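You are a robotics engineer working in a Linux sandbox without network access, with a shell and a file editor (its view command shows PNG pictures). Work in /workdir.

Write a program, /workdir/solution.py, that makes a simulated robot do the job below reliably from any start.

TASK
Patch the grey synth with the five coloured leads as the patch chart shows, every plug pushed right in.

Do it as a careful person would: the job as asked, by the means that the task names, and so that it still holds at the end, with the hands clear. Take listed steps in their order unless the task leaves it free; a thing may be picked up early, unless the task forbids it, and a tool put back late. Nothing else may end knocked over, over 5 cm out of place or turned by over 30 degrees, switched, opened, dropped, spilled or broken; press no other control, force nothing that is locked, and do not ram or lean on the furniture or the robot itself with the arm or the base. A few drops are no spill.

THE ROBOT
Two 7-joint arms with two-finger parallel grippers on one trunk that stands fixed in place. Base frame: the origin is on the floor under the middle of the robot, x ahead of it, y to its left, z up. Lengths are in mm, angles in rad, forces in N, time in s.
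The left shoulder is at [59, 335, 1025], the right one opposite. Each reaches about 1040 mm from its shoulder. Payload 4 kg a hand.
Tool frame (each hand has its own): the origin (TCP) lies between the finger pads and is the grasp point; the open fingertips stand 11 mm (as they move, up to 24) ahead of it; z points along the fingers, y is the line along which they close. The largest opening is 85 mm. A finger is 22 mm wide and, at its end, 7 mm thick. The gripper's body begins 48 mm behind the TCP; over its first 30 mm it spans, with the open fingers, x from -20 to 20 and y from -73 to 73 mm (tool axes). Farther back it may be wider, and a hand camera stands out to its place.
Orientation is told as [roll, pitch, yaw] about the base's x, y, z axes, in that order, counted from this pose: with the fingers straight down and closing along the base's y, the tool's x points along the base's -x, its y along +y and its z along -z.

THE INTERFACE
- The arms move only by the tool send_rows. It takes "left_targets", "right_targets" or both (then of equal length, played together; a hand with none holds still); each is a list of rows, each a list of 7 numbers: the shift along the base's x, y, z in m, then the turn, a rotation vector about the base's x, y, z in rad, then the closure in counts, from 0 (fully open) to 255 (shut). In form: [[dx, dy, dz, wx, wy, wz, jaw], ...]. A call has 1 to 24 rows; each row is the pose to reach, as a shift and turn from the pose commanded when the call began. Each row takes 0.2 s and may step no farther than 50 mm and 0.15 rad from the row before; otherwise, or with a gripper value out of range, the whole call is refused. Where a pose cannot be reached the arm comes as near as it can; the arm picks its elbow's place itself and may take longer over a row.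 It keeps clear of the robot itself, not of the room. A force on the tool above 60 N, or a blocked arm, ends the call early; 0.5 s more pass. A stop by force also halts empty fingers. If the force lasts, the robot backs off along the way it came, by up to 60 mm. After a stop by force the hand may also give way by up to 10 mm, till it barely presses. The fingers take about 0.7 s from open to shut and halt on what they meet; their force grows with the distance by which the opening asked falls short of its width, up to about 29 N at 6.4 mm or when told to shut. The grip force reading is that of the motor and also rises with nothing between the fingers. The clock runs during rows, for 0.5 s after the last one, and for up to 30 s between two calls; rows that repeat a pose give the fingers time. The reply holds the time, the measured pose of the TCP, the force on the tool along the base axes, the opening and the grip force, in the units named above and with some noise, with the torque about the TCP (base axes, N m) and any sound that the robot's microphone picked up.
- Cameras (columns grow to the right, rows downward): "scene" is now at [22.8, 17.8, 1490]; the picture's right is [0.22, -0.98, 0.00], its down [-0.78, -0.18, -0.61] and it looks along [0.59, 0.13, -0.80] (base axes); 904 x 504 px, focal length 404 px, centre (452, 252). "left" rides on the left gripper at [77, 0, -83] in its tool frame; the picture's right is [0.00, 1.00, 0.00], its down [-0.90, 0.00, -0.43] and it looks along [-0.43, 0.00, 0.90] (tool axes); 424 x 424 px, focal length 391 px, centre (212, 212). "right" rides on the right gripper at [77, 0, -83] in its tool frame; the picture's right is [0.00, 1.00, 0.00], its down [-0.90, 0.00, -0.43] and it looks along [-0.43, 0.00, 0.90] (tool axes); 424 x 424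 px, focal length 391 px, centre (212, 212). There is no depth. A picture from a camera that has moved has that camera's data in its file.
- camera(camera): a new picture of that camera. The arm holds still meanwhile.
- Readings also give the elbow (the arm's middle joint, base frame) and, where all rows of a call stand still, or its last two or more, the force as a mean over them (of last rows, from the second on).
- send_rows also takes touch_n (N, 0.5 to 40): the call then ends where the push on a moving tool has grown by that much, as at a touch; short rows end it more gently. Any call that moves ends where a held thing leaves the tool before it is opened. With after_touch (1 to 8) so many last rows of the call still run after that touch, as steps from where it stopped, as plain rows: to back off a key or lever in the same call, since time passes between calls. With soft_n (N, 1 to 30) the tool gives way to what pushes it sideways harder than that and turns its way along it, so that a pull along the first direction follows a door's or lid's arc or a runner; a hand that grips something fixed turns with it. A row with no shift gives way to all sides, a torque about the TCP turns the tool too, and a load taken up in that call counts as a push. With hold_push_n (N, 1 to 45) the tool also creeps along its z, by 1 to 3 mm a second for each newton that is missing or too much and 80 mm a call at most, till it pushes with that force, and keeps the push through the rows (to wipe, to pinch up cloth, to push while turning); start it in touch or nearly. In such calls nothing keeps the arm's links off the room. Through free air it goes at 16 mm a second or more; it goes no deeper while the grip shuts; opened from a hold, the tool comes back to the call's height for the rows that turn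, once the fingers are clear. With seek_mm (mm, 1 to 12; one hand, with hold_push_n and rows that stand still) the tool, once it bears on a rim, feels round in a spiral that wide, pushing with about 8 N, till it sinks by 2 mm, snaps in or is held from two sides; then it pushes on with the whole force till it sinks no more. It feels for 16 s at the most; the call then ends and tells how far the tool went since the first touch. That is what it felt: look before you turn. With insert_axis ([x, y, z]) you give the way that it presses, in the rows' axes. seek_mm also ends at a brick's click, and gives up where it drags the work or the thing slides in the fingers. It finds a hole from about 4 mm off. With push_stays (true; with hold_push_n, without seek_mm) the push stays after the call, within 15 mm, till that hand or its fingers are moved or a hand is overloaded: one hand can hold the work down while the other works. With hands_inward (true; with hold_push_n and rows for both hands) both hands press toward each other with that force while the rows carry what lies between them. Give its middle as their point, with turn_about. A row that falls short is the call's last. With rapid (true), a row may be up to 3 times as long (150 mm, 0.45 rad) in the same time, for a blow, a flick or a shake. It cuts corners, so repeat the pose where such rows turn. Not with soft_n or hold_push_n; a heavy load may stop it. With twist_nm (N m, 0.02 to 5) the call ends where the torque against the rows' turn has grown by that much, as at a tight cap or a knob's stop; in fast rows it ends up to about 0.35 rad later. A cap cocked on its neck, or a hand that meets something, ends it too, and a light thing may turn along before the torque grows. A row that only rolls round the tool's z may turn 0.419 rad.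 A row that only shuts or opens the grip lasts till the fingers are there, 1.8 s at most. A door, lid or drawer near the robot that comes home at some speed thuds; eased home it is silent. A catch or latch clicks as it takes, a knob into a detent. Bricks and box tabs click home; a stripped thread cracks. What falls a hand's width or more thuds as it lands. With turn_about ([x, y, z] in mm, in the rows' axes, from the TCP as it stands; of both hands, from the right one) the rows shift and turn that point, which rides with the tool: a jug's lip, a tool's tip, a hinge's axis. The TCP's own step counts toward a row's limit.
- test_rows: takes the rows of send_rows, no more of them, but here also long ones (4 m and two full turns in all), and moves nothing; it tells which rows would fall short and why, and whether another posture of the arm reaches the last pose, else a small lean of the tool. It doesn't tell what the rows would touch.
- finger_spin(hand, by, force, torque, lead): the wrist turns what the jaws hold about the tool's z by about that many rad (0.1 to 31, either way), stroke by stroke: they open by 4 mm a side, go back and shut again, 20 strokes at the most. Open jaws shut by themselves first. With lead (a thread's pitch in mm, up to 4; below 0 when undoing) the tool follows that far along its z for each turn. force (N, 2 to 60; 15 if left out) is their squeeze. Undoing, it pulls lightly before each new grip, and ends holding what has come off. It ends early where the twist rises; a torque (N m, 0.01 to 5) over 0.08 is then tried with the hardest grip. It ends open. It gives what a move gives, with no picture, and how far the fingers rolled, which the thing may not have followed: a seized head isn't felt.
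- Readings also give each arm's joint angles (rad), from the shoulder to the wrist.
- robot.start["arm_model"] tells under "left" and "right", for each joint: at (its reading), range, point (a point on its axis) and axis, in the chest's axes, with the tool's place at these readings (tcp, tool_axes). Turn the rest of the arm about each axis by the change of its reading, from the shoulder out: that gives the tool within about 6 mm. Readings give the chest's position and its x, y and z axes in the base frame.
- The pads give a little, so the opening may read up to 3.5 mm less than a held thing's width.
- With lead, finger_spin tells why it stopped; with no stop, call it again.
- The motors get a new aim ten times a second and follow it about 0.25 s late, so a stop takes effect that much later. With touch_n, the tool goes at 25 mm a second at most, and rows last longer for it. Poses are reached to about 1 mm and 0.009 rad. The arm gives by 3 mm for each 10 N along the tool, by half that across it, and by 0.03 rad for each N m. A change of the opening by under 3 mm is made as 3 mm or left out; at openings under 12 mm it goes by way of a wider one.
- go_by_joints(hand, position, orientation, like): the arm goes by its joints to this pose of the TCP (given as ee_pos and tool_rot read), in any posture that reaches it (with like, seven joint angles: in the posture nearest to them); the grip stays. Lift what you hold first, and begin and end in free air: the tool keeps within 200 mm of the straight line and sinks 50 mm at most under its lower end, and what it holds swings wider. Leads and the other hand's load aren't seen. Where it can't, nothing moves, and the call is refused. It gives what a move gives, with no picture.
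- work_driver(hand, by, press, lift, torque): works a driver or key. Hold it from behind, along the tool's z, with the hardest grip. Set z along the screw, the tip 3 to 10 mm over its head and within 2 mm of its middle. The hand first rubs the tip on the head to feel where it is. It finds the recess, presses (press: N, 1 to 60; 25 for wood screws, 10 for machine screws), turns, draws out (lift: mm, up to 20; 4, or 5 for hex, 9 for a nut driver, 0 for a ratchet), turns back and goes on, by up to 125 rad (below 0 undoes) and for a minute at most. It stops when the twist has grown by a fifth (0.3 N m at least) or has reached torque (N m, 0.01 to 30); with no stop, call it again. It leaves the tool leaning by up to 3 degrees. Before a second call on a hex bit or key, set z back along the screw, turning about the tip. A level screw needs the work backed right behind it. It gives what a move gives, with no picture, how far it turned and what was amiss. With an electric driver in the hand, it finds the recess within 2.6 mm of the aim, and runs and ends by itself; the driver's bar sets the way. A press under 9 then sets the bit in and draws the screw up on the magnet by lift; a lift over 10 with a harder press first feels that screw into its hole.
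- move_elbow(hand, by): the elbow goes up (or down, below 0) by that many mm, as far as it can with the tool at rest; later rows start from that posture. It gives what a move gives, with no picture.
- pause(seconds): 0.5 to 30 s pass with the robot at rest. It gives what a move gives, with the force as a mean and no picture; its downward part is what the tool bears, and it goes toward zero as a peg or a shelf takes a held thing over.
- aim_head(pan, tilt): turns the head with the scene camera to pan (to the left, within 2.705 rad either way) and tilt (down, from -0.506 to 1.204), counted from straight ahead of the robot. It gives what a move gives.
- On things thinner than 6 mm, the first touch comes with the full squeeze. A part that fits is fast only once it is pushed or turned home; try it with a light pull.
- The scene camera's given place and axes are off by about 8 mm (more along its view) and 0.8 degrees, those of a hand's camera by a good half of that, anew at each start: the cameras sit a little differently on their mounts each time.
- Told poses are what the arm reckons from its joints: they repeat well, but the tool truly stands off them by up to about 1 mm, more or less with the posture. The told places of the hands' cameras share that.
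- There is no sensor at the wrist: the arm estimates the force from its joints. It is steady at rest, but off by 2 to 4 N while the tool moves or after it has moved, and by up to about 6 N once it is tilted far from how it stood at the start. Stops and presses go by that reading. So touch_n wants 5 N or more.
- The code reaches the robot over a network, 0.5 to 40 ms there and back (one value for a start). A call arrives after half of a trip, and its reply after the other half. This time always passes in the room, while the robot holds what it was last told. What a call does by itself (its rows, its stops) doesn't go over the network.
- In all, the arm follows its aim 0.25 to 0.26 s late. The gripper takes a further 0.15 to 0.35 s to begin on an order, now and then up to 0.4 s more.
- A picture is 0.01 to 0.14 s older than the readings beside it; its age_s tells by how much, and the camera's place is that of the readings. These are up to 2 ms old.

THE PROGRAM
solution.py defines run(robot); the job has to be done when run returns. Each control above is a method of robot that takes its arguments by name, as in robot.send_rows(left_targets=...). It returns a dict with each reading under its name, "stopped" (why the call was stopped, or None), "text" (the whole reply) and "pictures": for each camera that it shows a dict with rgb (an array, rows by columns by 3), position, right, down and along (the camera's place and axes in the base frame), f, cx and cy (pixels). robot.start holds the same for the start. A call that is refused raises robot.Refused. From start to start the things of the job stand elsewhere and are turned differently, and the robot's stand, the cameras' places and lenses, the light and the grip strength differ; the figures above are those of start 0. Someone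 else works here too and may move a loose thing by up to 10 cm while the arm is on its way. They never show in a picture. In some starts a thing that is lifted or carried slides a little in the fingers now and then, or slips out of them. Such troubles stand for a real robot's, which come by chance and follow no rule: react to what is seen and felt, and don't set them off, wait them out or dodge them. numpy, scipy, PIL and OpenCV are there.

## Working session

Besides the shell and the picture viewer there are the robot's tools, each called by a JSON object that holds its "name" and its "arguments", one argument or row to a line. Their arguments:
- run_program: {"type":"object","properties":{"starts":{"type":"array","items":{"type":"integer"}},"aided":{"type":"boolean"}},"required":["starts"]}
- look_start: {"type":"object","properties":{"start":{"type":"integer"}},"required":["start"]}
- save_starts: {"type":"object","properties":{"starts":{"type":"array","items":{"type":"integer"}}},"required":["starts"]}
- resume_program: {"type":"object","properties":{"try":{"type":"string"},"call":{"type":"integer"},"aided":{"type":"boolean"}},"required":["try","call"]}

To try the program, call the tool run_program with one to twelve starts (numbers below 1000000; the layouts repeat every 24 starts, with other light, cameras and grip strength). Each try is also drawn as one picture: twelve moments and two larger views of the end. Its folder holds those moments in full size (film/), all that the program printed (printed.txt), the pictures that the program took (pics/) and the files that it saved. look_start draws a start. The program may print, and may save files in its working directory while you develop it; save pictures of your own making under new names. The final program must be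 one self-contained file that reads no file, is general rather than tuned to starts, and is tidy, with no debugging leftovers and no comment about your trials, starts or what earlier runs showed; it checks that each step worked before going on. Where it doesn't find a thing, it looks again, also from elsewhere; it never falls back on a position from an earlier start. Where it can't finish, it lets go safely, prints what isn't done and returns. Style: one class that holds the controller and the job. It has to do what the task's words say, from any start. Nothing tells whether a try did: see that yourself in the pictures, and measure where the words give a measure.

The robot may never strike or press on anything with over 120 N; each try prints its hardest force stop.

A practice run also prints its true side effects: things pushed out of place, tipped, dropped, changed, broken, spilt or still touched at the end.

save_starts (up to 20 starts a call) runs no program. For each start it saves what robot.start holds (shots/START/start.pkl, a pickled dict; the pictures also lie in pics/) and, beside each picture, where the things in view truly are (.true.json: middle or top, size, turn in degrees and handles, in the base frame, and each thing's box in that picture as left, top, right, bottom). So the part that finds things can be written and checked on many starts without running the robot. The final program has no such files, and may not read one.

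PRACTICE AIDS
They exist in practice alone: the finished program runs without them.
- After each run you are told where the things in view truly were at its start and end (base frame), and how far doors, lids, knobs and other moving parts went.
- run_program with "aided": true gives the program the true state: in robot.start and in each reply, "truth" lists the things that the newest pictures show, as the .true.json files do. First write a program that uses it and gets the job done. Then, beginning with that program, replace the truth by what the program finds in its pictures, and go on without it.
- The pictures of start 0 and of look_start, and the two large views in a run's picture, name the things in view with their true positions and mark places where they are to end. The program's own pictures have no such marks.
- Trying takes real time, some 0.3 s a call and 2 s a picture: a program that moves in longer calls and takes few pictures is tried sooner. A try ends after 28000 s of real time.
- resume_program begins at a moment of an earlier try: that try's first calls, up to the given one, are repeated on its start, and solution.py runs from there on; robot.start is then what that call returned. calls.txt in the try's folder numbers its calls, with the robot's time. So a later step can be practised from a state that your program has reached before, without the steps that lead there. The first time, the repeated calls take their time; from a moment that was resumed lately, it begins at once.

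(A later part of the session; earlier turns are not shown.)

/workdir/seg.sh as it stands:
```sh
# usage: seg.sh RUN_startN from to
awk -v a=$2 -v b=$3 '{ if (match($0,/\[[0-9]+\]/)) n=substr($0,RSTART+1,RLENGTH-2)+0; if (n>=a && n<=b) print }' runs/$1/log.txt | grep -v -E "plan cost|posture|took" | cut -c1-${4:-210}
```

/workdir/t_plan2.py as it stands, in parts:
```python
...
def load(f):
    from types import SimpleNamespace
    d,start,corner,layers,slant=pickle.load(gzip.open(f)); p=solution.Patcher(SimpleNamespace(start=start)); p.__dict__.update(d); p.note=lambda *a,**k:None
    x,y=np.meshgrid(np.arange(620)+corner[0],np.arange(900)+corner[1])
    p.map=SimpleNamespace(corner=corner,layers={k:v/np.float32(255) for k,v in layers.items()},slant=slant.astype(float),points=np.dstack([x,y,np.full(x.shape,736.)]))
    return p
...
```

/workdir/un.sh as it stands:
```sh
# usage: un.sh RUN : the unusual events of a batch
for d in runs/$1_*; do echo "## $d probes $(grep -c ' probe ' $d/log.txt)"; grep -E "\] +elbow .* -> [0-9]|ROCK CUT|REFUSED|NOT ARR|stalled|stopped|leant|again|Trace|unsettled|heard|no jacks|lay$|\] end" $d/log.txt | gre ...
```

{"name": "run_program", "arguments": {
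  "starts": [288020,288044,288068,288001,288025,288016,288040,288002,288007,288008,288009,288010]
}}

```text
start 288020: the program ran to its end; ended at 925 s after 432 calls; force stops 0; side effects: none; picture: runs/049_start288020/film.png
truly, at the start (base frame, mm): green patch lead middle [514.0, 380.0, 733.0]; green plug middle [607.0, 371.0, 736.0], turned -108.0 degrees; green plug middle [594.0, 331.0, 736.0], turned -108.0 degrees; red patch lead middle [558.0, 203.0, 734.0]; red plug middle [639.0, 252.0, 736.0], turned -72.0 degrees; red plug middle [651.0, 211.0, 736.0], turned -70.0 degrees; white patch lead middle [569.0, 195.0, 735.0]; white plug middle [658.0, 160.0, 736.0], turned -121.0 degrees; white plug middle [629.0, 126.0, 736.0], turned -127.0 degrees; yellow patch lead middle [468.0, -17.0, 733.0]; yellow plug middle [527.0, 56.0, 736.0], turned -52.0 degrees; yellow plug middle [553.0, 23.0, 736.0], turned -52.0 degrees; blue patch lead middle [566.0, -62.0, 733.0]; blue plug middle [648.0, -15.0, 736.0], turned -74.0 degrees; blue plug middle [660.0, -56.0, 736.0], turned -74.0 degrees; model head middle [511.0, -256.0, 740.0], turned -60.0 degrees
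truly, at the end (base frame, mm): green patch lead middle [613.0, 109.0, 765.0]; green plug middle [699.0, 146.0, 767.0], turned -88.0 degrees; green plug middle [700.0, 89.0, 802.0], turned -88.0 degrees; red patch lead middle [611.0, 228.0, 766.0]; red plug middle [695.0, 279.0, 802.0], turned -89.0 degrees; red plug middle [698.0, 184.0, 767.0], turned -89.0 degrees; white patch lead middle [621.0, 40.0, 764.0]; white plug middle [702.0, 32.0, 767.0], turned -88.0 degrees; white plug middle [702.0, 51.0, 802.0], turned -88.0 degrees; yellow patch lead middle [614.0, 183.0, 767.0]; yellow plug middle [695.0, 260.0, 767.0], turned -88.0 degrees; yellow plug middle [699.0, 127.0, 802.0], turned -88.0 degrees; blue patch lead middle [615.0, 145.0, 778.0]; blue plug middle [700.0, 108.0, 767.0], turned -89.0 degrees; blue plug middle [698.0, 165.0, 802.0], turned 92.0 degrees; model hip block middle [515.0, -360.0, 742.0], turned -78.0 degrees
filled 10 time 925.3 attempts 11

start 288044: the program ran to its end; ended at 942 s after 433 calls; force stops 0; side effects: none; picture: runs/049_start288044/film.png
truly, at the start (base frame, mm): green patch lead middle [514.0, 380.0, 733.0]; green plug middle [607.0, 371.0, 736.0], turned -108.0 degrees; green plug middle [594.0, 331.0, 736.0], turned -108.0 degrees; red patch lead middle [558.0, 203.0, 734.0]; red plug middle [639.0, 252.0, 736.0], turned -72.0 degrees; red plug middle [651.0, 211.0, 736.0], turned -70.0 degrees; white patch lead middle [569.0, 195.0, 735.0]; white plug middle [658.0, 160.0, 736.0], turned -121.0 degrees; white plug middle [629.0, 126.0, 736.0], turned -127.0 degrees; yellow patch lead middle [468.0, -17.0, 733.0]; yellow plug middle [527.0, 56.0, 736.0], turned -52.0 degrees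; yellow plug middle [553.0, 23.0, 736.0], turned -52.0 degrees; blue patch lead middle [566.0, -62.0, 733.0]; blue plug middle [648.0, -15.0, 736.0], turned -74.0 degrees; blue plug middle [660.0, -56.0, 736.0], turned -74.0 degrees; model head middle [511.0, -256.0, 740.0], turned -60.0 degrees
truly, at the end (base frame, mm): green patch lead middle [613.0, 108.0, 764.0]; green plug middle [699.0, 146.0, 767.0], turned -89.0 degrees; green plug middle [700.0, 89.0, 802.0], turned -88.0 degrees; red patch lead middle [611.0, 229.0, 765.0]; red plug middle [695.0, 279.0, 802.0], turned -89.0 degrees; red plug middle [698.0, 184.0, 767.0], turned 92.0 degrees; white patch lead middle [622.0, 51.0, 764.0]; white plug middle [702.0, 32.0, 767.0], turned -88.0 degrees; white plug middle [702.0, 51.0, 802.0], turned -89.0 degrees; yellow patch lead middle [615.0, 186.0, 766.0]; yellow plug middle [695.0, 260.0, 767.0], turned -88.0 degrees; yellow plug middle [699.0, 127.0, 802.0], turned -89.0 degrees; blue patch lead middle [613.0, 136.0, 763.0]; blue plug middle [698.0, 165.0, 802.0], turned -88.0 degrees; blue plug middle [700.0, 108.0, 767.0], turned -88.0 degrees; model hip block middle [515.0, -360.0, 742.0], turned -78.0 degrees
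filled 10 time 941.8 attempts 11

start 288068: the program ran to its end; ended at 930 s after 429 calls; force stops 0; side effects: none; picture: runs/049_start288068/film.png
truly, at the start (base frame, mm): green patch lead middle [514.0, 380.0, 733.0]; green plug middle [607.0, 371.0, 736.0], turned -108.0 degrees; green plug middle [594.0, 331.0, 736.0], turned -108.0 degrees; red patch lead middle [558.0, 203.0, 734.0]; red plug middle [639.0, 252.0, 736.0], turned -72.0 degrees; red plug middle [651.0, 211.0, 736.0], turned -70.0 degrees; white patch lead middle [569.0, 195.0, 735.0]; white plug middle [658.0, 160.0, 736.0], turned -121.0 degrees; white plug middle [629.0, 126.0, 736.0], turned -127.0 degrees; yellow patch lead middle [468.0, -17.0, 733.0]; yellow plug middle [527.0, 56.0, 736.0], turned -52.0 degrees; yellow plug middle [553.0, 23.0, 736.0], turned -52.0 degrees; blue patch lead middle [566.0, -62.0, 733.0]; blue plug middle [648.0, -15.0, 736.0], turned -74.0 degrees; blue plug middle [660.0, -56.0, 736.0], turned -74.0 degrees; model head middle [511.0, -256.0, 740.0], turned -60.0 degrees
truly, at the end (base frame, mm): green patch lead middle [612.0, 114.0, 769.0]; green plug middle [700.0, 89.0, 802.0], turned -88.0 degrees; green plug middle [699.0, 146.0, 767.0], turned 92.0 degrees; red patch lead middle [612.0, 226.0, 765.0]; red plug middle [695.0, 279.0, 802.0], turned -88.0 degrees; red plug middle [698.0, 184.0, 767.0], turned 92.0 degrees; white patch lead middle [621.0, 48.0, 764.0]; white plug middle [702.0, 32.0, 767.0], turned -88.0 degrees; white plug middle [702.0, 51.0, 802.0], turned -88.0 degrees; yellow patch lead middle [614.0, 187.0, 766.0]; yellow plug middle [695.0, 260.0, 767.0], turned -88.0 degrees; yellow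 plug middle [699.0, 127.0, 802.0], turned -89.0 degrees; blue patch lead middle [613.0, 136.0, 764.0]; blue plug middle [698.0, 165.0, 802.0], turned -88.0 degrees; blue plug middle [700.0, 108.0, 767.0], turned -88.0 degrees; model hip block middle [515.0, -360.0, 742.0], turned -78.0 degrees
filled 10 time 930.0 attempts 11

start 288001: the program ran to its end; ended at 913 s after 420 calls; force stops 0; side effects: none; picture: runs/049_start288001/film.png
truly, at the start (base frame, mm): green patch lead middle [603.0, 371.0, 733.0]; green plug middle [693.0, 398.0, 736.0], turned -85.0 degrees; green plug middle [696.0, 357.0, 736.0], turned -85.0 degrees; red patch lead middle [508.0, 251.0, 733.0]; red plug middle [602.0, 258.0, 736.0], turned -99.0 degrees; red plug middle [595.0, 217.0, 736.0], turned -99.0 degrees; white patch lead middle [515.0, 157.0, 733.0]; white plug middle [605.0, 129.0, 736.0], turned -120.0 degrees; white plug middle [584.0, 93.0, 736.0], turned -120.0 degrees; yellow patch lead middle [488.0, 26.0, 733.0]; yellow plug middle [579.0, 51.0, 736.0], turned -87.0 degrees; yellow plug middle [581.0, 9.0, 736.0], turned -87.0 degrees; blue patch lead middle [483.0, -102.0, 733.0]; blue plug middle [576.0, -87.0, 736.0], turned -94.0 degrees; blue plug middle [573.0, -129.0, 736.0], turned -94.0 degrees; lamp arm middle [609.0, -237.0, 759.0], turned -100.0 degrees
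truly, at the end (base frame, mm): green patch lead middle [574.0, 73.0, 783.0]; green plug middle [656.0, 36.0, 802.0], turned 81.0 degrees; green plug middle [665.0, 93.0, 767.0], turned -99.0 degrees; red patch lead middle [597.0, 196.0, 789.0]; red plug middle [672.0, 130.0, 767.0], turned -99.0 degrees; red plug middle [687.0, 224.0, 802.0], turned 81.0 degrees; white patch lead middle [565.0, 9.0, 764.0]; white plug middle [650.0, -1.0, 802.0], turned -99.0 degrees; white plug middle [647.0, -20.0, 767.0], turned -99.0 degrees; yellow patch lead middle [589.0, 148.0, 784.0]; yellow plug middle [662.0, 74.0, 802.0], turned 81.0 degrees; yellow plug middle [684.0, 205.0, 767.0], turned -99.0 degrees; blue patch lead middle [579.0, 104.0, 766.0]; blue plug middle [669.0, 111.0, 802.0], turned -99.0 degrees; blue plug middle [659.0, 55.0, 767.0], turned -99.0 degrees; model hip block middle [515.0, -360.0, 742.0], turned -78.0 degrees
filled 10 time 912.8 attempts 11

start 288025: the program ran to its end; ended at 935 s after 431 calls; force stops 0; side effects: none; picture: runs/049_start288025/film.png
truly, at the start (base frame, mm): green patch lead middle [603.0, 371.0, 733.0]; green plug middle [693.0, 398.0, 736.0], turned -85.0 degrees; green plug middle [696.0, 356.0, 736.0], turned -85.0 degrees; red patch lead middle [508.0, 251.0, 733.0]; red plug middle [602.0, 258.0, 736.0], turned -99.0 degrees; red plug middle [595.0, 216.0, 736.0], turned -99.0 degrees; white patch lead middle [515.0, 157.0, 733.0]; white plug middle [605.0, 129.0, 736.0], turned -120.0 degrees; white plug middle [584.0, 93.0, 736.0], turned -120.0 degrees; yellow patch lead middle [488.0, 25.0, 733.0]; yellow plug middle [579.0, 51.0, 736.0], turned -87.0 degrees; yellow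 plug middle [581.0, 9.0, 736.0], turned -87.0 degrees; blue patch lead middle [483.0, -102.0, 733.0]; blue plug middle [576.0, -87.0, 736.0], turned -94.0 degrees; blue plug middle [573.0, -129.0, 736.0], turned -94.0 degrees; lamp arm middle [608.0, -238.0, 759.0], turned -100.0 degrees
truly, at the end (base frame, mm): green patch lead middle [574.0, 73.0, 782.0]; green plug middle [656.0, 36.0, 802.0], turned 81.0 degrees; green plug middle [666.0, 92.0, 767.0], turned -99.0 degrees; red patch lead middle [597.0, 196.0, 788.0]; red plug middle [672.0, 130.0, 767.0], turned -99.0 degrees; red plug middle [687.0, 224.0, 802.0], turned 81.0 degrees; white patch lead middle [563.0, 2.0, 775.0]; white plug middle [647.0, -20.0, 767.0], turned -99.0 degrees; white plug middle [650.0, -1.0, 802.0], turned 81.0 degrees; yellow patch lead middle [590.0, 148.0, 785.0]; yellow plug middle [662.0, 74.0, 802.0], turned 81.0 degrees; yellow plug middle [684.0, 205.0, 767.0], turned -99.0 degrees; blue patch lead middle [576.0, 96.0, 770.0]; blue plug middle [659.0, 55.0, 767.0], turned 81.0 degrees; blue plug middle [668.0, 111.0, 802.0], turned -99.0 degrees; model hip block middle [515.0, -360.0, 742.0], turned -78.0 degrees
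filled 10 time 934.5 attempts 11

start 288016: the program ran to its end; ended at 952 s after 449 calls; force stops 0; side effects: none; picture: runs/049_start288016/film.png
truly, at the start (base frame, mm): green patch lead middle [573.0, 385.0, 733.0]; green plug middle [666.0, 374.0, 736.0], turned -109.0 degrees; green plug middle [653.0, 335.0, 736.0], turned -109.0 degrees; red patch lead middle [462.0, 271.0, 733.0]; red plug middle [553.0, 245.0, 736.0], turned -119.0 degrees; red plug middle [532.0, 208.0, 736.0], turned -119.0 degrees; white patch lead middle [438.0, 120.0, 733.0]; white plug middle [530.0, 136.0, 736.0], turned -93.0 degrees; white plug middle [529.0, 94.0, 736.0], turned -93.0 degrees; yellow patch lead middle [561.0, -124.0, 733.0]; yellow plug middle [627.0, -58.0, 736.0], turned -58.0 degrees; yellow plug middle [650.0, -93.0, 736.0], turned -58.0 degrees; blue patch lead middle [467.0, -146.0, 733.0]; blue plug middle [531.0, -78.0, 736.0], turned -56.0 degrees; blue plug middle [554.0, -113.0, 736.0], turned -57.0 degrees; black piano key middle [477.0, -696.0, 744.0], turned -93.0 degrees
truly, at the end (base frame, mm): green patch lead middle [513.0, 97.0, 762.0]; green plug middle [598.0, 133.0, 767.0], turned -89.0 degrees; green plug middle [600.0, 76.0, 802.0], turned -88.0 degrees; red patch lead middle [512.0, 223.0, 789.0]; red plug middle [597.0, 171.0, 767.0], turned -89.0 degrees; red plug middle [595.0, 266.0, 802.0], turned 91.0 degrees; white patch lead middle [514.0, 32.0, 765.0]; white plug middle [601.0, 38.0, 802.0], turned -89.0 degrees; white plug middle [601.0, 19.0, 767.0], turned -88.0 degrees; yellow patch lead middle [513.0, 173.0, 783.0]; yellow plug middle [599.0, 114.0, 802.0], turned 91.0 degrees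; yellow plug middle [595.0, 247.0, 767.0], turned -88.0 degrees; blue patch lead middle [514.0, 120.0, 770.0]; blue plug middle [599.0, 96.0, 767.0], turned -89.0 degrees; blue plug middle [598.0, 152.0, 802.0], turned -88.0 degrees; model hip block middle [465.0, -360.0, 742.0], turned -78.0 degrees
filled 10 time 952.2 attempts 11

start 288040: the program ran to its end; ended at 960 s after 452 calls; force stops 0; side effects: none; picture: runs/049_start288040/film.png
truly, at the start (base frame, mm): green patch lead middle [573.0, 386.0, 733.0]; green plug middle [666.0, 375.0, 736.0], turned -109.0 degrees; green plug middle [652.0, 335.0, 736.0], turned -109.0 degrees; red patch lead middle [462.0, 271.0, 733.0]; red plug middle [553.0, 245.0, 736.0], turned -119.0 degrees; red plug middle [532.0, 209.0, 736.0], turned -119.0 degrees; white patch lead middle [438.0, 120.0, 733.0]; white plug middle [530.0, 136.0, 736.0], turned -93.0 degrees; white plug middle [529.0, 94.0, 736.0], turned -93.0 degrees; yellow patch lead middle [561.0, -124.0, 733.0]; yellow plug middle [627.0, -57.0, 736.0], turned -58.0 degrees; yellow plug middle [650.0, -93.0, 736.0], turned -58.0 degrees; blue patch lead middle [467.0, -146.0, 733.0]; blue plug middle [531.0, -78.0, 736.0], turned -56.0 degrees; blue plug middle [554.0, -113.0, 736.0], turned -57.0 degrees; model head middle [461.0, -255.0, 740.0], turned -60.0 degrees
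truly, at the end (base frame, mm): green patch lead middle [513.0, 98.0, 762.0]; green plug middle [598.0, 134.0, 767.0], turned -89.0 degrees; green plug middle [600.0, 77.0, 802.0], turned -88.0 degrees; red patch lead middle [512.0, 223.0, 790.0]; red plug middle [597.0, 172.0, 767.0], turned -89.0 degrees; red plug middle [595.0, 267.0, 802.0], turned 91.0 degrees; white patch lead middle [515.0, 24.0, 773.0]; white plug middle [601.0, 20.0, 767.0], turned -89.0 degrees; white plug middle [600.0, 39.0, 802.0], turned 91.0 degrees; yellow patch lead middle [513.0, 173.0, 783.0]; yellow plug middle [599.0, 115.0, 802.0], turned 91.0 degrees; yellow plug middle [595.0, 248.0, 767.0], turned -88.0 degrees; blue patch lead middle [513.0, 121.0, 771.0]; blue plug middle [599.0, 96.0, 767.0], turned -89.0 degrees; blue plug middle [598.0, 152.0, 802.0], turned -88.0 degrees; model hip block middle [465.0, -360.0, 742.0], turned -78.0 degrees
filled 10 time 960.4 attempts 11

start 288002: the program ran to its end; ended at 911 s after 424 calls; force stops 0; side effects: none; picture: runs/049_start288002/film.png
truly, at the start (base frame, mm): green patch lead middle [613.0, 293.0, 733.0]; green plug middle [703.0, 319.0, 736.0], turned -86.0 degrees; green plug middle [706.0, 277.0, 736.0], turned -86.0 degrees; red patch lead middle [463.0, 219.0, 733.0]; red plug middle [557.0, 223.0, 736.0], turned -101.0 degrees; red plug middle [549.0, 181.0, 736.0], turned -101.0 degrees; white patch lead middle [490.0, 142.0, 733.0]; white plug middle [583.0, 137.0, 736.0], turned -106.0 degrees; white plug middle [572.0, 96.0, 736.0], turned -106.0 degrees; yellow patch lead middle [488.0, 61.0, 733.0]; yellow plug middle [581.0, 46.0, 736.0], turned -112.0 degrees;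 yellow plug middle [565.0, 7.0, 736.0], turned -112.0 degrees; blue patch lead middle [504.0, -106.0, 733.0]; blue plug middle [590.0, -68.0, 736.0], turned -79.0 degrees; blue plug middle [598.0, -109.0, 736.0], turned -79.0 degrees; model head middle [511.0, -256.0, 740.0], turned -60.0 degrees
truly, at the end (base frame, mm): green patch lead middle [608.0, -2.0, 762.0]; green plug middle [683.0, 49.0, 767.0], turned -76.0 degrees; green plug middle [697.0, -7.0, 802.0], turned -76.0 degrees; red patch lead middle [579.0, 116.0, 789.0]; red plug middle [674.0, 85.0, 767.0], turned -76.0 degrees; red plug middle [650.0, 177.0, 802.0], turned 104.0 degrees; white patch lead middle [627.0, -78.0, 774.0]; white plug middle [711.0, -62.0, 767.0], turned -76.0 degrees; white plug middle [706.0, -44.0, 802.0], turned 104.0 degrees; yellow patch lead middle [592.0, 72.0, 765.0]; yellow plug middle [655.0, 159.0, 767.0], turned -76.0 degrees; yellow plug middle [688.0, 30.0, 802.0], turned -76.0 degrees; blue patch lead middle [600.0, 25.0, 761.0]; blue plug middle [678.0, 67.0, 802.0], turned -76.0 degrees; blue plug middle [692.0, 12.0, 767.0], turned -75.0 degrees; model hip block middle [515.0, -360.0, 742.0], turned -78.0 degrees
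filled 10 time 911.5 attempts 11

start 288007: the program ran to its end; ended at 953 s after 453 calls; force stops 0; side effects: none; picture: runs/049_start288007/film.png
truly, at the start (base frame, mm): green patch lead middle [603.0, 352.0, 733.0]; green plug middle [690.0, 387.0, 736.0], turned -81.0 degrees; green plug middle [697.0, 345.0, 736.0], turned -81.0 degrees; red patch lead middle [501.0, 248.0, 733.0]; red plug middle [595.0, 249.0, 736.0], turned -103.0 degrees; red plug middle [586.0, 208.0, 736.0], turned -102.0 degrees; white patch lead middle [502.0, 133.0, 733.0]; white plug middle [595.0, 126.0, 736.0], turned -107.0 degrees; white plug middle [583.0, 86.0, 736.0], turned -107.0 degrees; yellow patch lead middle [454.0, 39.0, 733.0]; yellow plug middle [548.0, 43.0, 736.0], turned -100.0 degrees; yellow plug middle [541.0, 2.0, 736.0], turned -100.0 degrees; blue patch lead middle [595.0, -146.0, 733.0]; blue plug middle [666.0, -85.0, 736.0], turned -62.0 degrees; blue plug middle [685.0, -122.0, 736.0], turned -62.0 degrees; patch synth middle [709.0, 132.0, 780.0], turned -91.0 degrees
truly, at the end (base frame, mm): green patch lead middle [560.0, 96.0, 765.0]; green plug middle [647.0, 124.0, 767.0], turned -91.0 degrees; green plug middle [646.0, 67.0, 802.0], turned -91.0 degrees; red patch lead middle [565.0, 217.0, 790.0]; red plug middle [648.0, 162.0, 767.0], turned -91.0 degrees; red plug middle [650.0, 257.0, 802.0], turned 89.0 degrees; white patch lead middle [559.0, 27.0, 764.0]; white plug middle [646.0, 29.0, 802.0], turned -91.0 degrees; white plug middle [645.0, 10.0, 767.0], turned -91.0 degrees; yellow patch lead middle [564.0, 168.0, 784.0]; yellow plug middle [647.0, 105.0, 802.0], turned 89.0 degrees; yellow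 plug middle [649.0, 238.0, 767.0], turned -91.0 degrees; blue patch lead middle [560.0, 122.0, 764.0]; blue plug middle [648.0, 143.0, 802.0], turned -91.0 degrees; blue plug middle [647.0, 86.0, 767.0], turned -91.0 degrees; model hip block middle [515.0, -360.0, 742.0], turned -78.0 degrees
filled 10 time 953.1 attempts 12

start 288008: the program ran to its end; ended at 960 s after 448 calls; force stops 0; side effects: none; picture: runs/049_start288008/film.png
truly, at the start (base frame, mm): green patch lead middle [596.0, 414.0, 733.0]; green plug middle [687.0, 392.0, 736.0], turned -116.0 degrees; green plug middle [668.0, 354.0, 736.0], turned -116.0 degrees; red patch lead middle [494.0, 269.0, 733.0]; red plug middle [585.0, 295.0, 736.0], turned -87.0 degrees; red plug middle [585.0, 253.0, 736.0], turned -84.0 degrees; white patch lead middle [461.0, 182.0, 733.0]; white plug middle [551.0, 188.0, 736.0], turned -95.0 degrees; white plug middle [553.0, 174.0, 736.0], turned -87.0 degrees; yellow patch lead middle [509.0, 97.0, 736.0]; yellow plug middle [593.0, 111.0, 737.0], turned 108.0 degrees; yellow plug middle [602.0, 85.0, 736.0], turned 77.0 degrees; blue patch lead middle [517.0, 23.0, 733.0]; blue plug middle [616.0, 3.0, 736.0], turned -110.0 degrees; blue plug middle [586.0, -27.0, 736.0], turned -106.0 degrees; model head middle [511.0, -206.0, 740.0], turned -60.0 degrees
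truly, at the end (base frame, mm): green patch lead middle [596.0, 135.0, 764.0]; green plug middle [687.0, 145.0, 767.0], turned -103.0 degrees; green plug middle [674.0, 90.0, 802.0], turned -103.0 degrees; red patch lead middle [626.0, 253.0, 789.0]; red plug middle [696.0, 182.0, 767.0], turned -103.0 degrees; red plug middle [717.0, 275.0, 802.0], turned 77.0 degrees; white patch lead middle [581.0, 69.0, 765.0]; white plug middle [666.0, 53.0, 802.0], turned -103.0 degrees; white plug middle [662.0, 34.0, 767.0], turned -103.0 degrees; yellow patch lead middle [615.0, 209.0, 775.0]; yellow plug middle [683.0, 127.0, 802.0], turned 77.0 degrees; yellow plug middle [713.0, 256.0, 767.0], turned 77.0 degrees; blue patch lead middle [599.0, 155.0, 767.0]; blue plug middle [679.0, 108.0, 767.0], turned 77.0 degrees; blue plug middle [691.0, 164.0, 802.0], turned -103.0 degrees; model hip block middle [515.0, -310.0, 742.0], turned -78.0 degrees
filled 10 time 959.9 attempts 12

start 288009: the program ran to its end; ended at 915 s after 427 calls; force stops 0; side effects: none; picture: runs/049_start288009/film.png
truly, at the start (base frame, mm): green patch lead middle [464.0, 278.0, 733.0]; green plug middle [545.0, 324.0, 736.0], turned -73.0 degrees; green plug middle [557.0, 284.0, 736.0], turned -73.0 degrees; red patch lead middle [458.0, 194.0, 734.0]; red plug middle [541.0, 240.0, 736.0], turned -74.0 degrees; red plug middle [551.0, 200.0, 736.0], turned -75.0 degrees; white patch lead middle [472.0, 137.0, 734.0]; white plug middle [566.0, 132.0, 736.0], turned -102.0 degrees; white plug middle [553.0, 92.0, 736.0], turned -104.0 degrees; yellow patch lead middle [475.0, 41.0, 733.0]; yellow plug middle [569.0, 42.0, 736.0], turned -102.0 degrees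; yellow plug middle [560.0, 1.0, 736.0], turned -102.0 degrees; blue patch lead middle [474.0, -95.0, 733.0]; blue plug middle [567.0, -81.0, 736.0], turned -95.0 degrees; blue plug middle [563.0, -123.0, 736.0], turned -95.0 degrees; model head middle [511.0, -255.0, 740.0], turned -60.0 degrees
truly, at the end (base frame, mm): green patch lead middle [577.0, 71.0, 767.0]; green plug middle [668.0, 85.0, 767.0], turned -100.0 degrees; green plug middle [658.0, 29.0, 802.0], turned -100.0 degrees; red patch lead middle [603.0, 189.0, 790.0]; red plug middle [675.0, 122.0, 767.0], turned -101.0 degrees; red plug middle [692.0, 216.0, 802.0], turned 80.0 degrees; white patch lead middle [565.0, 3.0, 765.0]; white plug middle [651.0, -9.0, 802.0], turned -100.0 degrees; white plug middle [648.0, -27.0, 767.0], turned -100.0 degrees; yellow patch lead middle [594.0, 142.0, 785.0]; yellow plug middle [665.0, 66.0, 802.0], turned 79.0 degrees; yellow plug middle [689.0, 197.0, 767.0], turned -100.0 degrees; blue patch lead middle [579.0, 91.0, 770.0]; blue plug middle [661.0, 48.0, 767.0], turned 79.0 degrees; blue plug middle [672.0, 104.0, 802.0], turned -100.0 degrees; model hip block middle [515.0, -360.0, 742.0], turned -78.0 degrees
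filled 10 time 914.9 attempts 11

start 288010: the program ran to its end; ended at 920 s after 438 calls; force stops 0; side effects: none; picture: runs/049_start288010/film.png
truly, at the start (base frame, mm): green patch lead middle [577.0, 432.0, 733.0]; green plug middle [644.0, 498.0, 736.0], turned -58.0 degrees; green plug middle [666.0, 462.0, 736.0], turned -58.0 degrees; red patch lead middle [422.0, 302.0, 733.0]; red plug middle [512.0, 329.0, 736.0], turned -86.0 degrees; red plug middle [515.0, 287.0, 736.0], turned -86.0 degrees; white patch lead middle [452.0, 242.0, 733.0]; white plug middle [546.0, 247.0, 736.0], turned -99.0 degrees; white plug middle [539.0, 206.0, 736.0], turned -99.0 degrees; yellow patch lead middle [426.0, 108.0, 733.0]; yellow plug middle [512.0, 145.0, 736.0], turned -80.0 degrees; yellow plug middle [520.0, 104.0, 736.0], turned -80.0 degrees; blue patch lead middle [557.0, -6.0, 733.0]; blue plug middle [651.0, -13.0, 736.0], turned -108.0 degrees; blue plug middle [638.0, -53.0, 736.0], turned -108.0 degrees; model head middle [461.0, -156.0, 740.0], turned -60.0 degrees
truly, at the end (base frame, mm): green patch lead middle [584.0, 105.0, 784.0]; green plug middle [673.0, 111.0, 802.0], turned 110.0 degrees; green plug middle [654.0, 165.0, 767.0], turned -70.0 degrees; red patch lead middle [545.0, 223.0, 790.0]; red plug middle [641.0, 201.0, 767.0], turned -71.0 degrees; red plug middle [610.0, 291.0, 802.0], turned 109.0 degrees; white patch lead middle [607.0, 36.0, 775.0]; white plug middle [692.0, 58.0, 767.0], turned -70.0 degrees; white plug middle [686.0, 76.0, 802.0], turned 110.0 degrees; yellow patch lead middle [558.0, 184.0, 778.0]; yellow plug middle [660.0, 147.0, 802.0], turned -71.0 degrees;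 yellow plug middle [616.0, 272.0, 767.0], turned 110.0 degrees; blue patch lead middle [573.0, 132.0, 765.0]; blue plug middle [648.0, 183.0, 802.0], turned -71.0 degrees; blue plug middle [667.0, 129.0, 767.0], turned -70.0 degrees; model hip block middle [465.0, -260.0, 742.0], turned -78.0 degrees
filled 10 time 919.7 attempts 11
```

```bash
cd /workdir; sh un.sh 049; for d in runs/049_*; do grep inspect $d/log.txt | cut -c1-120; done; grep -h "tow \|pinch at" runs/049_*/log.txt
```

```text
## runs/049_start288001 probes 10
[319] == white lay
[420] end 912.8 real 820 elbow -135 10
## runs/049_start288002 probes 10
[244] == yellow lay
[424] end 911.5 real 805 elbow -125 10
## runs/049_start288007 probes 10
[253] == red lay
[277] == white lay
[453] end 953.1 real 821 elbow -124 10
## runs/049_start288008 probes 10
[183] == yellow lay
[348] == white lay
[448] end 959.9 real 836 elbow -139 10
## runs/049_start288009 probes 10
[324] == white lay
[427] end 914.9 real 843 elbow -108 10
## runs/049_start288010 probes 10
[256] == yellow lay
[438] end 919.7 real 824 elbow -198 10
## runs/049_start288016 probes 10
[199]    elbow 54 -> 5 8
[337] == red lay
[449] end 952.2 real 836 elbow -109 10
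## runs/049_start288020 probes 10
[327] == red lay
[432] end 925.3 real 839 elbow -137 10
## runs/049_start288025 probes 10
[326] == white lay
[431] end 934.5 real 821 elbow -134 10
## runs/049_start288040 probes 10
[201]    elbow 54 -> 20 6
[341] == red lay
[452] end 960.4 real 818 elbow -95 10
## runs/049_start288044 probes 10
[327] == red lay
[433] end 941.8 real 841 elbow -135 10
## runs/049_start288068 probes 10
   [2]  ['the left upper arm leant on something, up to 34 N']
   [3] stopped (left hand): the arm was blocked (upper arm on something outside); the commanded pose is now the measu ['the left upper arm leant on so
[322] == red lay
[429] end 930.0 real 848 elbow -140 10
[417] inspect b3:-0.8 b11:-0.2 g10:-0.2 g5:-0.5 y7:-0.5 y4:-0.5 r9:-0.5 r0:-0.5 w13:0.2 w6:-0.5
[422] inspect b3:-0.2 b11:0.0 g10:0.0 g5:0.0 w13:0.2 w6:0.0 y7:-0.2 y4:-0.2 r9:-0.2 r0:-0.2
[450] inspect b3:-0.5 b11:0.2 g10:0.2 g5:-0.5 y7:-0.2 y4:-0.2 w13:0.0 w6:-0.5 r9:0.0 r0:-0.8
[445] inspect b3:-0.5 b11:0.0 g10:0.0 g5:-0.2 y7:0.0 y4:-0.5 r9:-0.2 r0:-0.2 w13:0.2 w6:-0.2
[424] inspect b3:-0.8 b11:0.0 g10:-0.2 g5:-0.2 y7:-0.2 y4:-0.5 r9:-0.5 r0:0.0 w13:0.2 w6:-0.2
[435] inspect b3:-0.8 b11:0.0 g10:-0.2 g5:-0.5 w13:0.0 w6:-0.2 y4:-0.5 y7:-0.5 r9:-0.5 r0:-0.8
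[446] inspect w13:0.2 w6:-0.2 g10:0.2 g5:-0.5 b11:0.2 b3:-0.2 y7:-0.2 y4:0.0 r9:0.0 r0:-0.5
[429] inspect w13:0.0 w6:-0.5 g5:-0.5 g10:-0.2 b11:-0.2 b3:-0.8 y4:-0.8 y7:-0.2 r9:-0.5 r0:-0.2
[428] inspect b3:-0.2 b11:0.0 g10:0.0 g5:-0.5 y7:-0.5 y4:-0.5 r9:-0.2 r0:-0.5 w13:0.0 w6:-0.5
[449] inspect w13:-0.2 w6:-0.5 g10:-0.2 g5:-0.8 b11:0.0 b3:-0.8 y7:-0.5 y4:-0.5 r9:-0.8 r0:-0.8
[430] inspect w13:0.2 w6:-0.2 g5:-0.5 g10:0.0 b11:0.2 b3:-0.5 y4:-0.5 y7:-0.2 r9:-0.2 r0:-0.5
[426] inspect w13:0.0 w6:-0.5 g5:-0.5 g10:0.0 b11:0.0 b3:-0.5 y4:-0.2 y7:-0.2 r9:-0.5 r0:-0.5
[322] pinch at (-11, 184, -21) (-16, 199, -21) 0.0
[328] tow 2.8 [-16. 199.] [-16. 199.] [-20. 209.] [188. 213.]
[247] pinch at (-43, 153, -38) (-51, 163, -38) 0.0
[255] tow 3.2 [-51. 163.] [-51. 163.] [-58. 171.] [-134.   98.]
[256] pinch at (-124, 113, -17) (-127, 129, -11) 0.0
[264] tow 2.9 [-127.  129.] [-127.  129.] [-130.  139.] [-254.   75.]
[280] pinch at (16, 188, -17) (24, 172, -23) 0.0
[288] tow 2.9 [ 24. 172.] [ 24. 172.] [ 25. 182.] [227. 229.]
[185] pinch at (116, 182, 19) (119, 196, 13) 0.0
[193] tow 3.2 [119. 196.] [119. 196.] [124. 205.] [266. 192.]
[350] pinch at (33, 214, 25) (28, 203, 19) 0.0
[358] tow 2.9 [ 28. 203.] [ 28. 203.] [ 31. 212.] [183. 245.]
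[327] pinch at (-109, 183, -38) (-90, 165, -50) 0.0
[335] tow 2.9 [-90. 165.] [-90. 165.] [-144.  210.] [-293.  158.]
[258] pinch at (-27, 202, -13) (-29, 214, -13) 0.0
[266] tow 2.9 [-29. 214.] [-29. 214.] [-31. 224.] [-142.  249.]
[340] pinch at (-135, 107, -31) (-145, 124, -31) 0.0
[346] tow 2.7 [-145.  124.] [-145.  124.] [-150.  133.] [-250.   95.]
[329] pinch at (76, 159, -20) (81, 145, -20) 0.0
[336] tow 1.6 [ 81. 145.] [ 81. 145.] [ 85. 136.] [220. 163.]
[329] pinch at (-56, 173, -21) (-50, 158, -21) 0.0
[337] tow 2.9 [-50. 158.] [-50. 158.] [-88. 250.] [-233.  249.]
[344] pinch at (-133, 105, -32) (-141, 118, -32) 0.0
[352] tow 3.1 [-141.  118.] [-141.  118.] [-146.  127.] [-246.   89.]
[330] pinch at (32, 219, -23) (50, 219, -23) 0.0
[338] tow 3.3 [ 50. 219.] [ 50. 219.] [ 52. 229.] [168. 242.]
[325] pinch at (29, 207, -27) (47, 213, -24) 0.0
[333] tow 3.1 [ 47. 213.] [ 47. 213.] [ 44. 222.] [180. 239.]
```

```bash
cd /workdir && sh seg.sh 049_start288068 0 30 260; head -12 runs/049_start288068/calls.txt; ls runs/049_start288068/pics | head; for d in runs/04[59]_* runs/03[369]_*; do echo $d $(grep -E "^\[[1-8]\]|^ +\[[1-8]\]" $d/log.txt | cut -c1-60 | tr '\n' '|'); done | grep -E "NOT|stopp|leant" | cut -c1-250
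```

```text
   [2]  ['the left upper arm leant on something, up to 34 N']
[2]    NOT ARRIVED [ 520.    200.   1010.      3.14    0.     -0.  ] [ 520.3   199.7  1009.6    -3.14    0.     -0.  ] [ 2.72 -0.68  1.93  1.45  0.64  1.45  2.35] [304.0, 425.0, 1354.9]
   [3] JOINTS OFF [ 0.3  0.3  0.   1.7  0.   1.  -0.3] [ 2.33 -0.91  1.88 -0.23  0.58  0.41  2.56]
   [3] stopped (left hand): the arm was blocked (upper arm on something outside); the commanded pose is now the measu ['the left upper arm leant on something, up to 56 N', 'stopped (left hand): the arm was blocked (upper arm on something outside); the commande
[7] head [715.   147.5    0.02] 2.78
[10] far [713.   153.5    0.03] 2.4 14
[25] near [711.15 155.8    0.03] [-2.6   1.65 -3.64 -0.    0.    0.  ] 44 [0.12 0.38 0.8 ]
[28] panel [711.15 155.8    0.03] [-2.6   1.65 -3.64 -0.    0.    0.  ] wall 492 edge 388 {'red': (0, 9), 'yellow': (4, 7), 'green': (5, 10), 'blue': (3, 11), 'white': (6, 13)}
1 3.2 s send_rows
2 4.9 s send_rows
3 7.5 s go_by_joints
4 12.1 s send_rows
5 14.1 s send_rows
6 15.3 s aim_head
7 15.4 s camera
8 21.4 s go_by_joints
9 23.0 s send_rows
10 23.0 s camera
11 29.2 s go_by_joints
12 30.9 s send_rows
000_left.json
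000_left.png
000_right.json
000_right.png
000_scene.json
000_scene.png
009_scene.json
009_scene.png
013_left.json
013_left.png
runs/049_start288002 [2] NOT ARRIVED [ 520. 200. 1010. -3.14 0. |[3] posture 43 -> 56| [4] JOINTS OFF [-1. -0.02 -0.93 1.63 -0.01 1.52 0.07|[7] head [696. 52. 0.24] 1.99|[7] posture 47 -> 61|
runs/049_start288016 [2] NOT ARRIVED [ 520. 200. 1010. -3.14 0. |[3] posture 43 -> 56| [4] JOINTS OFF [-1. -0.02 -0.93 1.63 -0.01 1.52 0.07|[7] head [617. 151.5 0.04] 2.52|[7] posture 15 -> 61|
runs/049_start288044 [2] NOT ARRIVED [ 520. 200. 1010. -3.14 0. |[3] posture 43 -> 56| [4] JOINTS OFF [-1. -0.02 -0.93 1.63 -0.01 1.52 0.07|[7] head [708. 146.5 0.01] 1.28|[7] posture 42 -> 63|
runs/049_start288068 [2] ['the left upper arm leant on something, up to 34 N'|[2] NOT ARRIVED [ 520. 200. 1010. 3.14 0. | [3] JOINTS OFF [ 0.3 0.3 0. 1.7 0. 1. -0.3] [ 2.3| [3] stopped (left hand): the arm was blocked (upper arm o|[3] posture -54 -> 
runs/033_start150251 [2] elbow [141.0, 325.1, 1437.8] [141.0, 325.1, 1437.8] [| [4] elbow [171.0, 288.0, 1429.0] [171.0, 288.0, 1429.0] [|[4] NOT ARRIVED [ 520. 200. 1010. -3.14 0. |[5] posture 43 -> 56 [-1. -0.02 -0.93 1.63 -0.01 1.52| [6] JOINTS OF
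runs/033_start150276 [2] elbow [150.0, 310.9, 1435.0] [150.0, 310.9, 1435.0] [| [4] elbow [174.1, 278.0, 1426.9] [174.1, 278.0, 1426.9] [|[4] NOT ARRIVED [ 520. 200. 1010. -3.14 0. |[5] posture 44 -> 56 [-1. -0.02 -0.93 1.63 -0.01 1.52| [6] JOINTS OF
runs/033_start150301 [2] elbow [189.9, 318.1, 1424.8] [189.9, 318.1, 1424.8] [| [4] elbow [196.1, 294.1, 1421.0] [196.0, 293.9, 1421.9] [|[4] NOT ARRIVED [ 520. 200. 1010. -3.14 0. |[5] posture 43 -> 56 [-1. -0.02 -0.93 1.63 -0.01 1.52| [6] JOINTS OF
runs/033_start150351 [2] NOT ARRIVED [ 520. 200. 1010. -3.14 0. |[3] posture 43 -> 56 [-1. -0.02 -0.93 1.63 -0.01 1.52| [4] JOINTS OFF [-1. -0.02 -0.93 1.63 -0.01 1.52 0.07|[7] head [714. 165.5 0.06] 2.71|
runs/033_start150426 [2] elbow [240.0, 274.2, 1400.7] [214.1, 332.9, 1416.0] [| [4] elbow [208.9, 296.0, 1416.9] [208.9, 297.0, 1417.1] [|[4] NOT ARRIVED [ 520. 200. 1010. -3.14 0. |[5] posture 44 -> 56 [-1. -0.02 -0.93 1.63 -0.01 1.52| [6] JOINTS OF
runs/033_start150451 [2] elbow [209.0, 267.1, 1413.9] [201.3, 290.0, 1418.9] [| [4] elbow [204.0, 250.0, 1412.1] [205.2, 250.0, 1411.7] [|[4] NOT ARRIVED [ 520. 200. 1010. -3.14 0. |[5] posture 44 -> 56 [-1. -0.02 -0.93 1.63 -0.01 1.52| [6] JOINTS OF
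runs/033_start150501 [2] elbow [199.0, 282.9, 1419.1] [190.0, 312.1, 1425.0] [| [4] elbow [196.0, 288.0, 1421.0] [196.0, 288.0, 1421.0] [|[4] NOT ARRIVED [ 520. 200. 1010. -3.14 0. |[5] posture 44 -> 57 [-1. -0.02 -0.93 1.63 -0.01 1.52| [6] JOINTS OF
runs/036_start200016 [2] NOT ARRIVED [ 520. 200. 1010. 3.14 0. |[3] posture 43 -> 56 [-1. -0.02 -0.93 1.63 -0.01 1.52| [4] JOINTS OFF [-1. -0.02 -0.93 1.63 -0.01 1.52 0.07|[7] head [698. 78. 0.05] 2.86|[8] MISPREDICTED [ 0.17 0.37 -0.87 1.89 1.27 0.9
runs/039_start240009 [2] NOT ARRIVED [ 520. 200. 1010. -3.14 0. |[3] posture 43 -> 56 [-1. -0.02 -0.93 1.63 -0.01 1.52| [4] JOINTS OFF [-1. -0.02 -0.93 1.63 -0.01 1.52 0.07|[7] head [652. 85.5 -0.19] 1.21|[7] posture 49 -> 61 [ 1.49 0.02 0.82 2.2 1. 
runs/039_start240012 [2] NOT ARRIVED [ 520. 200. 1010. -3.14 -0. |[3] posture 43 -> 57 [-1. -0.02 -0.93 1.63 -0.01 1.52| [4] JOINTS OFF [-1. -0.02 -0.93 1.63 -0.01 1.52 0.07|[7] head [647. 239. -0.09] 2.2|[7] posture 36 -> 38 [ 0.36 -0.13 0.08 2.33 0
```

{"name": "save_starts", "arguments": {
  "starts": [288068,288044,288020]
}}

```text
shots/288068: start.pkl, pics/000_scene.true.json, pics/000_right.true.json, pics/000_left.true.json
shots/288044: start.pkl, pics/000_scene.true.json, pics/000_right.true.json, pics/000_left.true.json
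shots/288020: start.pkl, pics/000_scene.true.json, pics/000_right.true.json, pics/000_left.true.json
```

```bash
cd /workdir && cat > t_st.py <<'E'
import pickle,glob,numpy as np,sys
np.set_printoptions(precision=2,suppress=True,linewidth=200)
for f in sorted(glob.glob('shots/*/start.pkl'),key=lambda f:int(f.split('/')[1])):
    n=int(f.split('/')[1])
    if n<int(sys.argv[1]): continue
    s=pickle.load(open(f,'rb')); print(n,n%24,np.array(s['left_joint angles']),np.round(s['left_elbow']),np.round(s['left_ee_pos']),np.array(s['left_tool_rot']),'R',np.round(s['right_elbow']),np.round(s['right_ee_pos']))
print(np.array(s['arm_model']['left']['range']).T)
E
python3 t_st.py 0
```

```text
0 0 [-0.14  0.3  -0.38  1.57  0.12  1.29  2.88] [ 182.  353. 1427.] [ 472.  269. 1031.] [0. 0. 0.] R [ 144. -266. 1432.] [ 373.  -50. 1118.]
1 1 [-0.38  0.33 -0.72  1.46  0.22  1.44  2.79] [ 179.  385. 1425.] [ 470.  273. 1075.] [0. 0. 0.] R [ 239. -369. 1404.] [ 466. -576. 1028.]
2 2 [ 0.46  0.29  0.66  1.66 -0.19  1.25 -2.91] [ 176.  280. 1426.] [ 468.  344. 1018.] [ 0. -0.  0.] R [ 212. -277. 1414.] [ 454.  -76. 1117.]
3 3 [ 0.95  0.3   1.24  1.46 -0.29  1.57 -2.87] [ 144.  228. 1424.] [ 450.  304. 1114.] [-0. -0. -0.] R [ 221. -273. 1410.] [ 454.  -69. 1046.]
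4 4 [-0.5   0.3  -0.8   1.52  0.23  1.41  2.82] [ 164.  395. 1427.] [ 458.  293. 1068.] [ 0. -0.  0.] R [ 220. -285. 1411.] [ 453.  -78. 1062.]
5 5 [ 0.7   0.31  1.11  1.65 -0.28  1.36 -2.69] [ 169.  251. 1424.] [ 448.  380. 1046.] [ 0. -0.  0.] R [ 239. -359. 1404.] [ 469. -572. 1066.]
6 6 [ 0.12  0.24  0.48  1.41 -0.11  1.51 -2.79] [ 165.  323. 1432.] [ 462.  424. 1104.] [0. 0. 0.] R [ 151. -252. 1428.] [ 375.  -32. 1097.]
7 7 [ 0.58  0.41  1.19  1.34 -0.38  1.63 -2.59] [ 209.  243. 1409.] [ 480.  403. 1116.] [ 0.  0. -0.] R [ 212. -276. 1413.] [ 453.  -75. 1084.]
8 8 [ 0.55  0.43  0.95  1.56 -0.36  1.34 -2.69] [ 218.  243. 1405.] [ 495.  369. 1021.] [-0.  0.  0.] R [ 213. -266. 1412.] [ 455.  -67. 1120.]
9 9 [ 0.86  0.24  1.07  1.48 -0.21  1.55 -2.94] [ 136.  254. 1432.] [ 446.  311. 1114.] [ 0. -0.  0.] R [ 222. -317. 1413.] [ 447. -108. 1036.]
10 10 [-0.04  0.17  0.53  1.45 -0.09  1.54 -2.57] [ 132.  339. 1439.] [ 401.  503. 1121.] [-0.  0.  0.] R [ 167. -210. 1414.] [ 376.   17. 1042.]
11 11 [ 0.51  0.32  1.04  1.62 -0.28  1.37 -2.57] [ 185.  270. 1422.] [ 448.  432. 1047.] [0. 0. 0.] R [ 164. -229. 1420.] [ 376.    3. 1091.]
12 12 [-0.11  0.11  0.43  1.51 -0.05  1.53 -2.6 ] [ 108.  342. 1443.] [ 381.  498. 1121.] [0. 0. 0.] R [ 166. -247. 1424.] [ 375.  -28. 1030.]
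13 13 [-0.2   0.23 -0.37  1.48  0.08  1.45  2.97] [ 150.  354. 1435.] [ 457.  294. 1087.] [0. 0. 0.] R [ 222. -281. 1410.] [ 453.  -77. 1038.]
14 14 [ 0.5   0.52  1.12  1.48 -0.46  1.44 -2.51] [ 251.  236. 1388.] [ 506.  415. 1034.] [0. 0. 0.] R [ 290. -311. 1377.] [ 531. -115. 1021.]
15 15 [ 0.58  0.44  1.12  1.47 -0.39  1.48 -2.61] [ 218.  237. 1404.] [ 490.  392. 1064.] [ 0. -0.  0.] R [ 296. -320. 1373.] [ 531. -114. 1025.]
16 16 [ 0.37  0.31  0.58  1.5  -0.17  1.38 -2.92] [ 184.  289. 1425.] [ 487.  352. 1055.] [ 0. -0.  0.] R [ 148. -256. 1430.] [ 374.  -37. 1114.]
17 17 [ 0.14  0.13  0.57  1.52 -0.07  1.51 -2.71] [ 118.  328. 1442.] [ 406.  455. 1114.] [ 0. -0.  0.] R [ 269. -298. 1389.] [ 502. -505. 1034.]
18 18 [ 0.13  0.17  0.64  1.46 -0.1   1.54 -2.64] [ 134.  327. 1439.] [ 412.  473. 1121.] [0. 0. 0.] R [ 160. -231. 1421.] [ 376.   -3. 1103.]
19 19 [ 0.82  0.47  1.23  1.58 -0.45  1.41 -2.7 ] [ 201.  192. 1397.] [ 483.  320. 1033.] [0. 0. 0.] R [ 202. -299. 1420.] [ 448. -104. 1119.]
20 20 [ 0.55  0.44  1.12  1.46 -0.39  1.49 -2.57] [ 222.  242. 1403.] [ 490.  405. 1065.] [0. 0. 0.] R [ 217. -276. 1411.] [ 454.  -73. 1056.]
21 21 [ 0.35  0.32  0.73  1.4  -0.21  1.51 -2.77] [ 190.  290. 1423.] [ 485.  397. 1092.] [0. 0. 0.] R [ 151. -251. 1428.] [ 375.  -30. 1111.]
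22 22 [-0.18  0.27 -0.4   1.49  0.1   1.4   2.92] [ 166.  355. 1431.] [ 467.  279. 1070.] [0. 0. 0.] R [ 218. -291. 1413.] [ 452.  -84. 1062.]
23 23 [ 0.59  0.37  1.26  1.42 -0.35  1.6  -2.5 ] [ 196.  251. 1415.] [ 451.  436. 1114.] [0. 0. 0.] R [ 167. -227. 1419.] [ 376.    2. 1060.]
1072 16 [ 0.4   0.32  0.83  1.49 -0.23  1.44 -2.7 ] [ 187.  285. 1423.] [ 472.  413. 1072.] [ 0. -0.  0.] R [ 217. -278. 1412.] [ 453.  -79. 1036.]
2408 8 [ 0.49  0.31  1.06  1.56 -0.28  1.43 -2.56] [ 184.  274. 1423.] [ 446.  441. 1067.] [0. 0. 0.] R [ 164. -234. 1421.] [ 376.   -7. 1060.]
288020 20 [-0.33  0.22 -0.48  1.55  0.1   1.4   2.98] [ 144.  365. 1436.] [ 448.  308. 1072.] [0. 0. 0.] R [ 206. -307. 1419.] [ 447. -110. 1066.]
288044 20 [-0.24  0.19 -0.36  1.43  0.07  1.53  3.03] [ 134.  354. 1438.] [ 445.  311. 1117.] [0. 0. 0.] R [ 215. -271. 1412.] [ 455.  -68. 1094.]
288068 20 [ 2.09 -0.3   1.5   1.6   0.3   1.56  2.55] [ 129.  429. 1428.] [ 387.  248. 1118.] [-0. -0.  0.] R [ 200. -318. 1421.] [ 444. -119. 1102.]
[[-3.05 -2.2  -3.05  0.03 -3.05 -2.04 -3.05]
 [ 3.05  2.2   3.05  2.53  3.05  2.04  3.05]]
```

{"name": "save_starts", "arguments": {
  "starts": [500000,500001,500002,500003,500004,500005,500006,500007,500008,500009,500010,500011,500012,500013,500014,500015,500016,500017,500018,500019]
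}}

```text
shots/500000: start.pkl, pics/000_scene.true.json, pics/000_right.true.json, pics/000_left.true.json
shots/500001: start.pkl, pics/000_scene.true.json, pics/000_right.true.json, pics/000_left.true.json
shots/500002: start.pkl, pics/000_scene.true.json, pics/000_right.true.json, pics/000_left.true.json
shots/500003: start.pkl, pics/000_scene.true.json, pics/000_right.true.json, pics/000_left.true.json
shots/500004: start.pkl, pics/000_scene.true.json, pics/000_right.true.json, pics/000_left.true.json
shots/500005: start.pkl, pics/000_scene.true.json, pics/000_right.true.json, pics/000_left.true.json
shots/500006: start.pkl, pics/000_scene.true.json, pics/000_right.true.json, pics/000_left.true.json
shots/500007: start.pkl, pics/000_scene.true.json, pics/000_right.true.json, pics/000_left.true.json
shots/500008: start.pkl, pics/000_scene.true.json, pics/000_right.true.json, pics/000_left.true.json
shots/500009: start.pkl, pics/000_scene.true.json, pics/000_right.true.json, pics/000_left.true.json
shots/500010: start.pkl, pics/000_scene.true.json, pics/000_right.true.json, pics/000_left.true.json
shots/500011: start.pkl, pics/000_scene.true.json, pics/000_right.true.json, pics/000_left.true.json
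shots/500012: start.pkl, pics/000_scene.true.json, pics/000_right.true.json, pics/000_left.true.json
shots/500013: start.pkl, pics/000_scene.true.json, pics/000_right.true.json, pics/000_left.true.json
shots/500014: start.pkl, pics/000_scene.true.json, pics/000_right.true.json, pics/000_left.true.json
shots/500015: start.pkl, pics/000_scene.true.json, pics/000_right.true.json, pics/000_left.true.json
shots/500016: start.pkl, pics/000_scene.true.json, pics/000_right.true.json, pics/000_left.true.json
shots/500017: start.pkl, pics/000_scene.true.json, pics/000_right.true.json, pics/000_left.true.json
shots/500018: start.pkl, pics/000_scene.true.json, pics/000_right.true.json, pics/000_left.true.json
shots/500019: start.pkl, pics/000_scene.true.json, pics/000_right.true.json, pics/000_left.true.json
```

{"name": "save_starts", "arguments": {
  "starts": [500020,500021,500022,500023,500024,500025,500026,500027,500028,500029,500030,500031,500032,500033,500034,500035,500036,500037,500038,500039]
}}

```text
shots/500020: start.pkl, pics/000_scene.true.json, pics/000_right.true.json, pics/000_left.true.json
shots/500021: start.pkl, pics/000_scene.true.json, pics/000_right.true.json, pics/000_left.true.json
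shots/500022: start.pkl, pics/000_scene.true.json, pics/000_right.true.json, pics/000_left.true.json
shots/500023: start.pkl, pics/000_scene.true.json, pics/000_right.true.json, pics/000_left.true.json
shots/500024: start.pkl, pics/000_scene.true.json, pics/000_right.true.json, pics/000_left.true.json
shots/500025: start.pkl, pics/000_scene.true.json, pics/000_right.true.json, pics/000_left.true.json
shots/500026: start.pkl, pics/000_scene.true.json, pics/000_right.true.json, pics/000_left.true.json
shots/500027: start.pkl, pics/000_scene.true.json, pics/000_right.true.json, pics/000_left.true.json
shots/500028: start.pkl, pics/000_scene.true.json, pics/000_right.true.json, pics/000_left.true.json
shots/500029: start.pkl, pics/000_scene.true.json, pics/000_right.true.json, pics/000_left.true.json
shots/500030: start.pkl, pics/000_scene.true.json, pics/000_right.true.json, pics/000_left.true.json
shots/500031: start.pkl, pics/000_scene.true.json, pics/000_right.true.json, pics/000_left.true.json
shots/500032: start.pkl, pics/000_scene.true.json, pics/000_right.true.json, pics/000_left.true.json
shots/500033: start.pkl, pics/000_scene.true.json, pics/000_right.true.json, pics/000_left.true.json
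shots/500034: start.pkl, pics/000_scene.true.json, pics/000_right.true.json, pics/000_left.true.json
shots/500035: start.pkl, pics/000_scene.true.json, pics/000_right.true.json, pics/000_left.true.json
shots/500036: start.pkl, pics/000_scene.true.json, pics/000_right.true.json, pics/000_left.true.json
shots/500037: start.pkl, pics/000_scene.true.json, pics/000_right.true.json, pics/000_left.true.json
shots/500038: start.pkl, pics/000_scene.true.json, pics/000_right.true.json, pics/000_left.true.json
shots/500039: start.pkl, pics/000_scene.true.json, pics/000_right.true.json, pics/000_left.true.json
```

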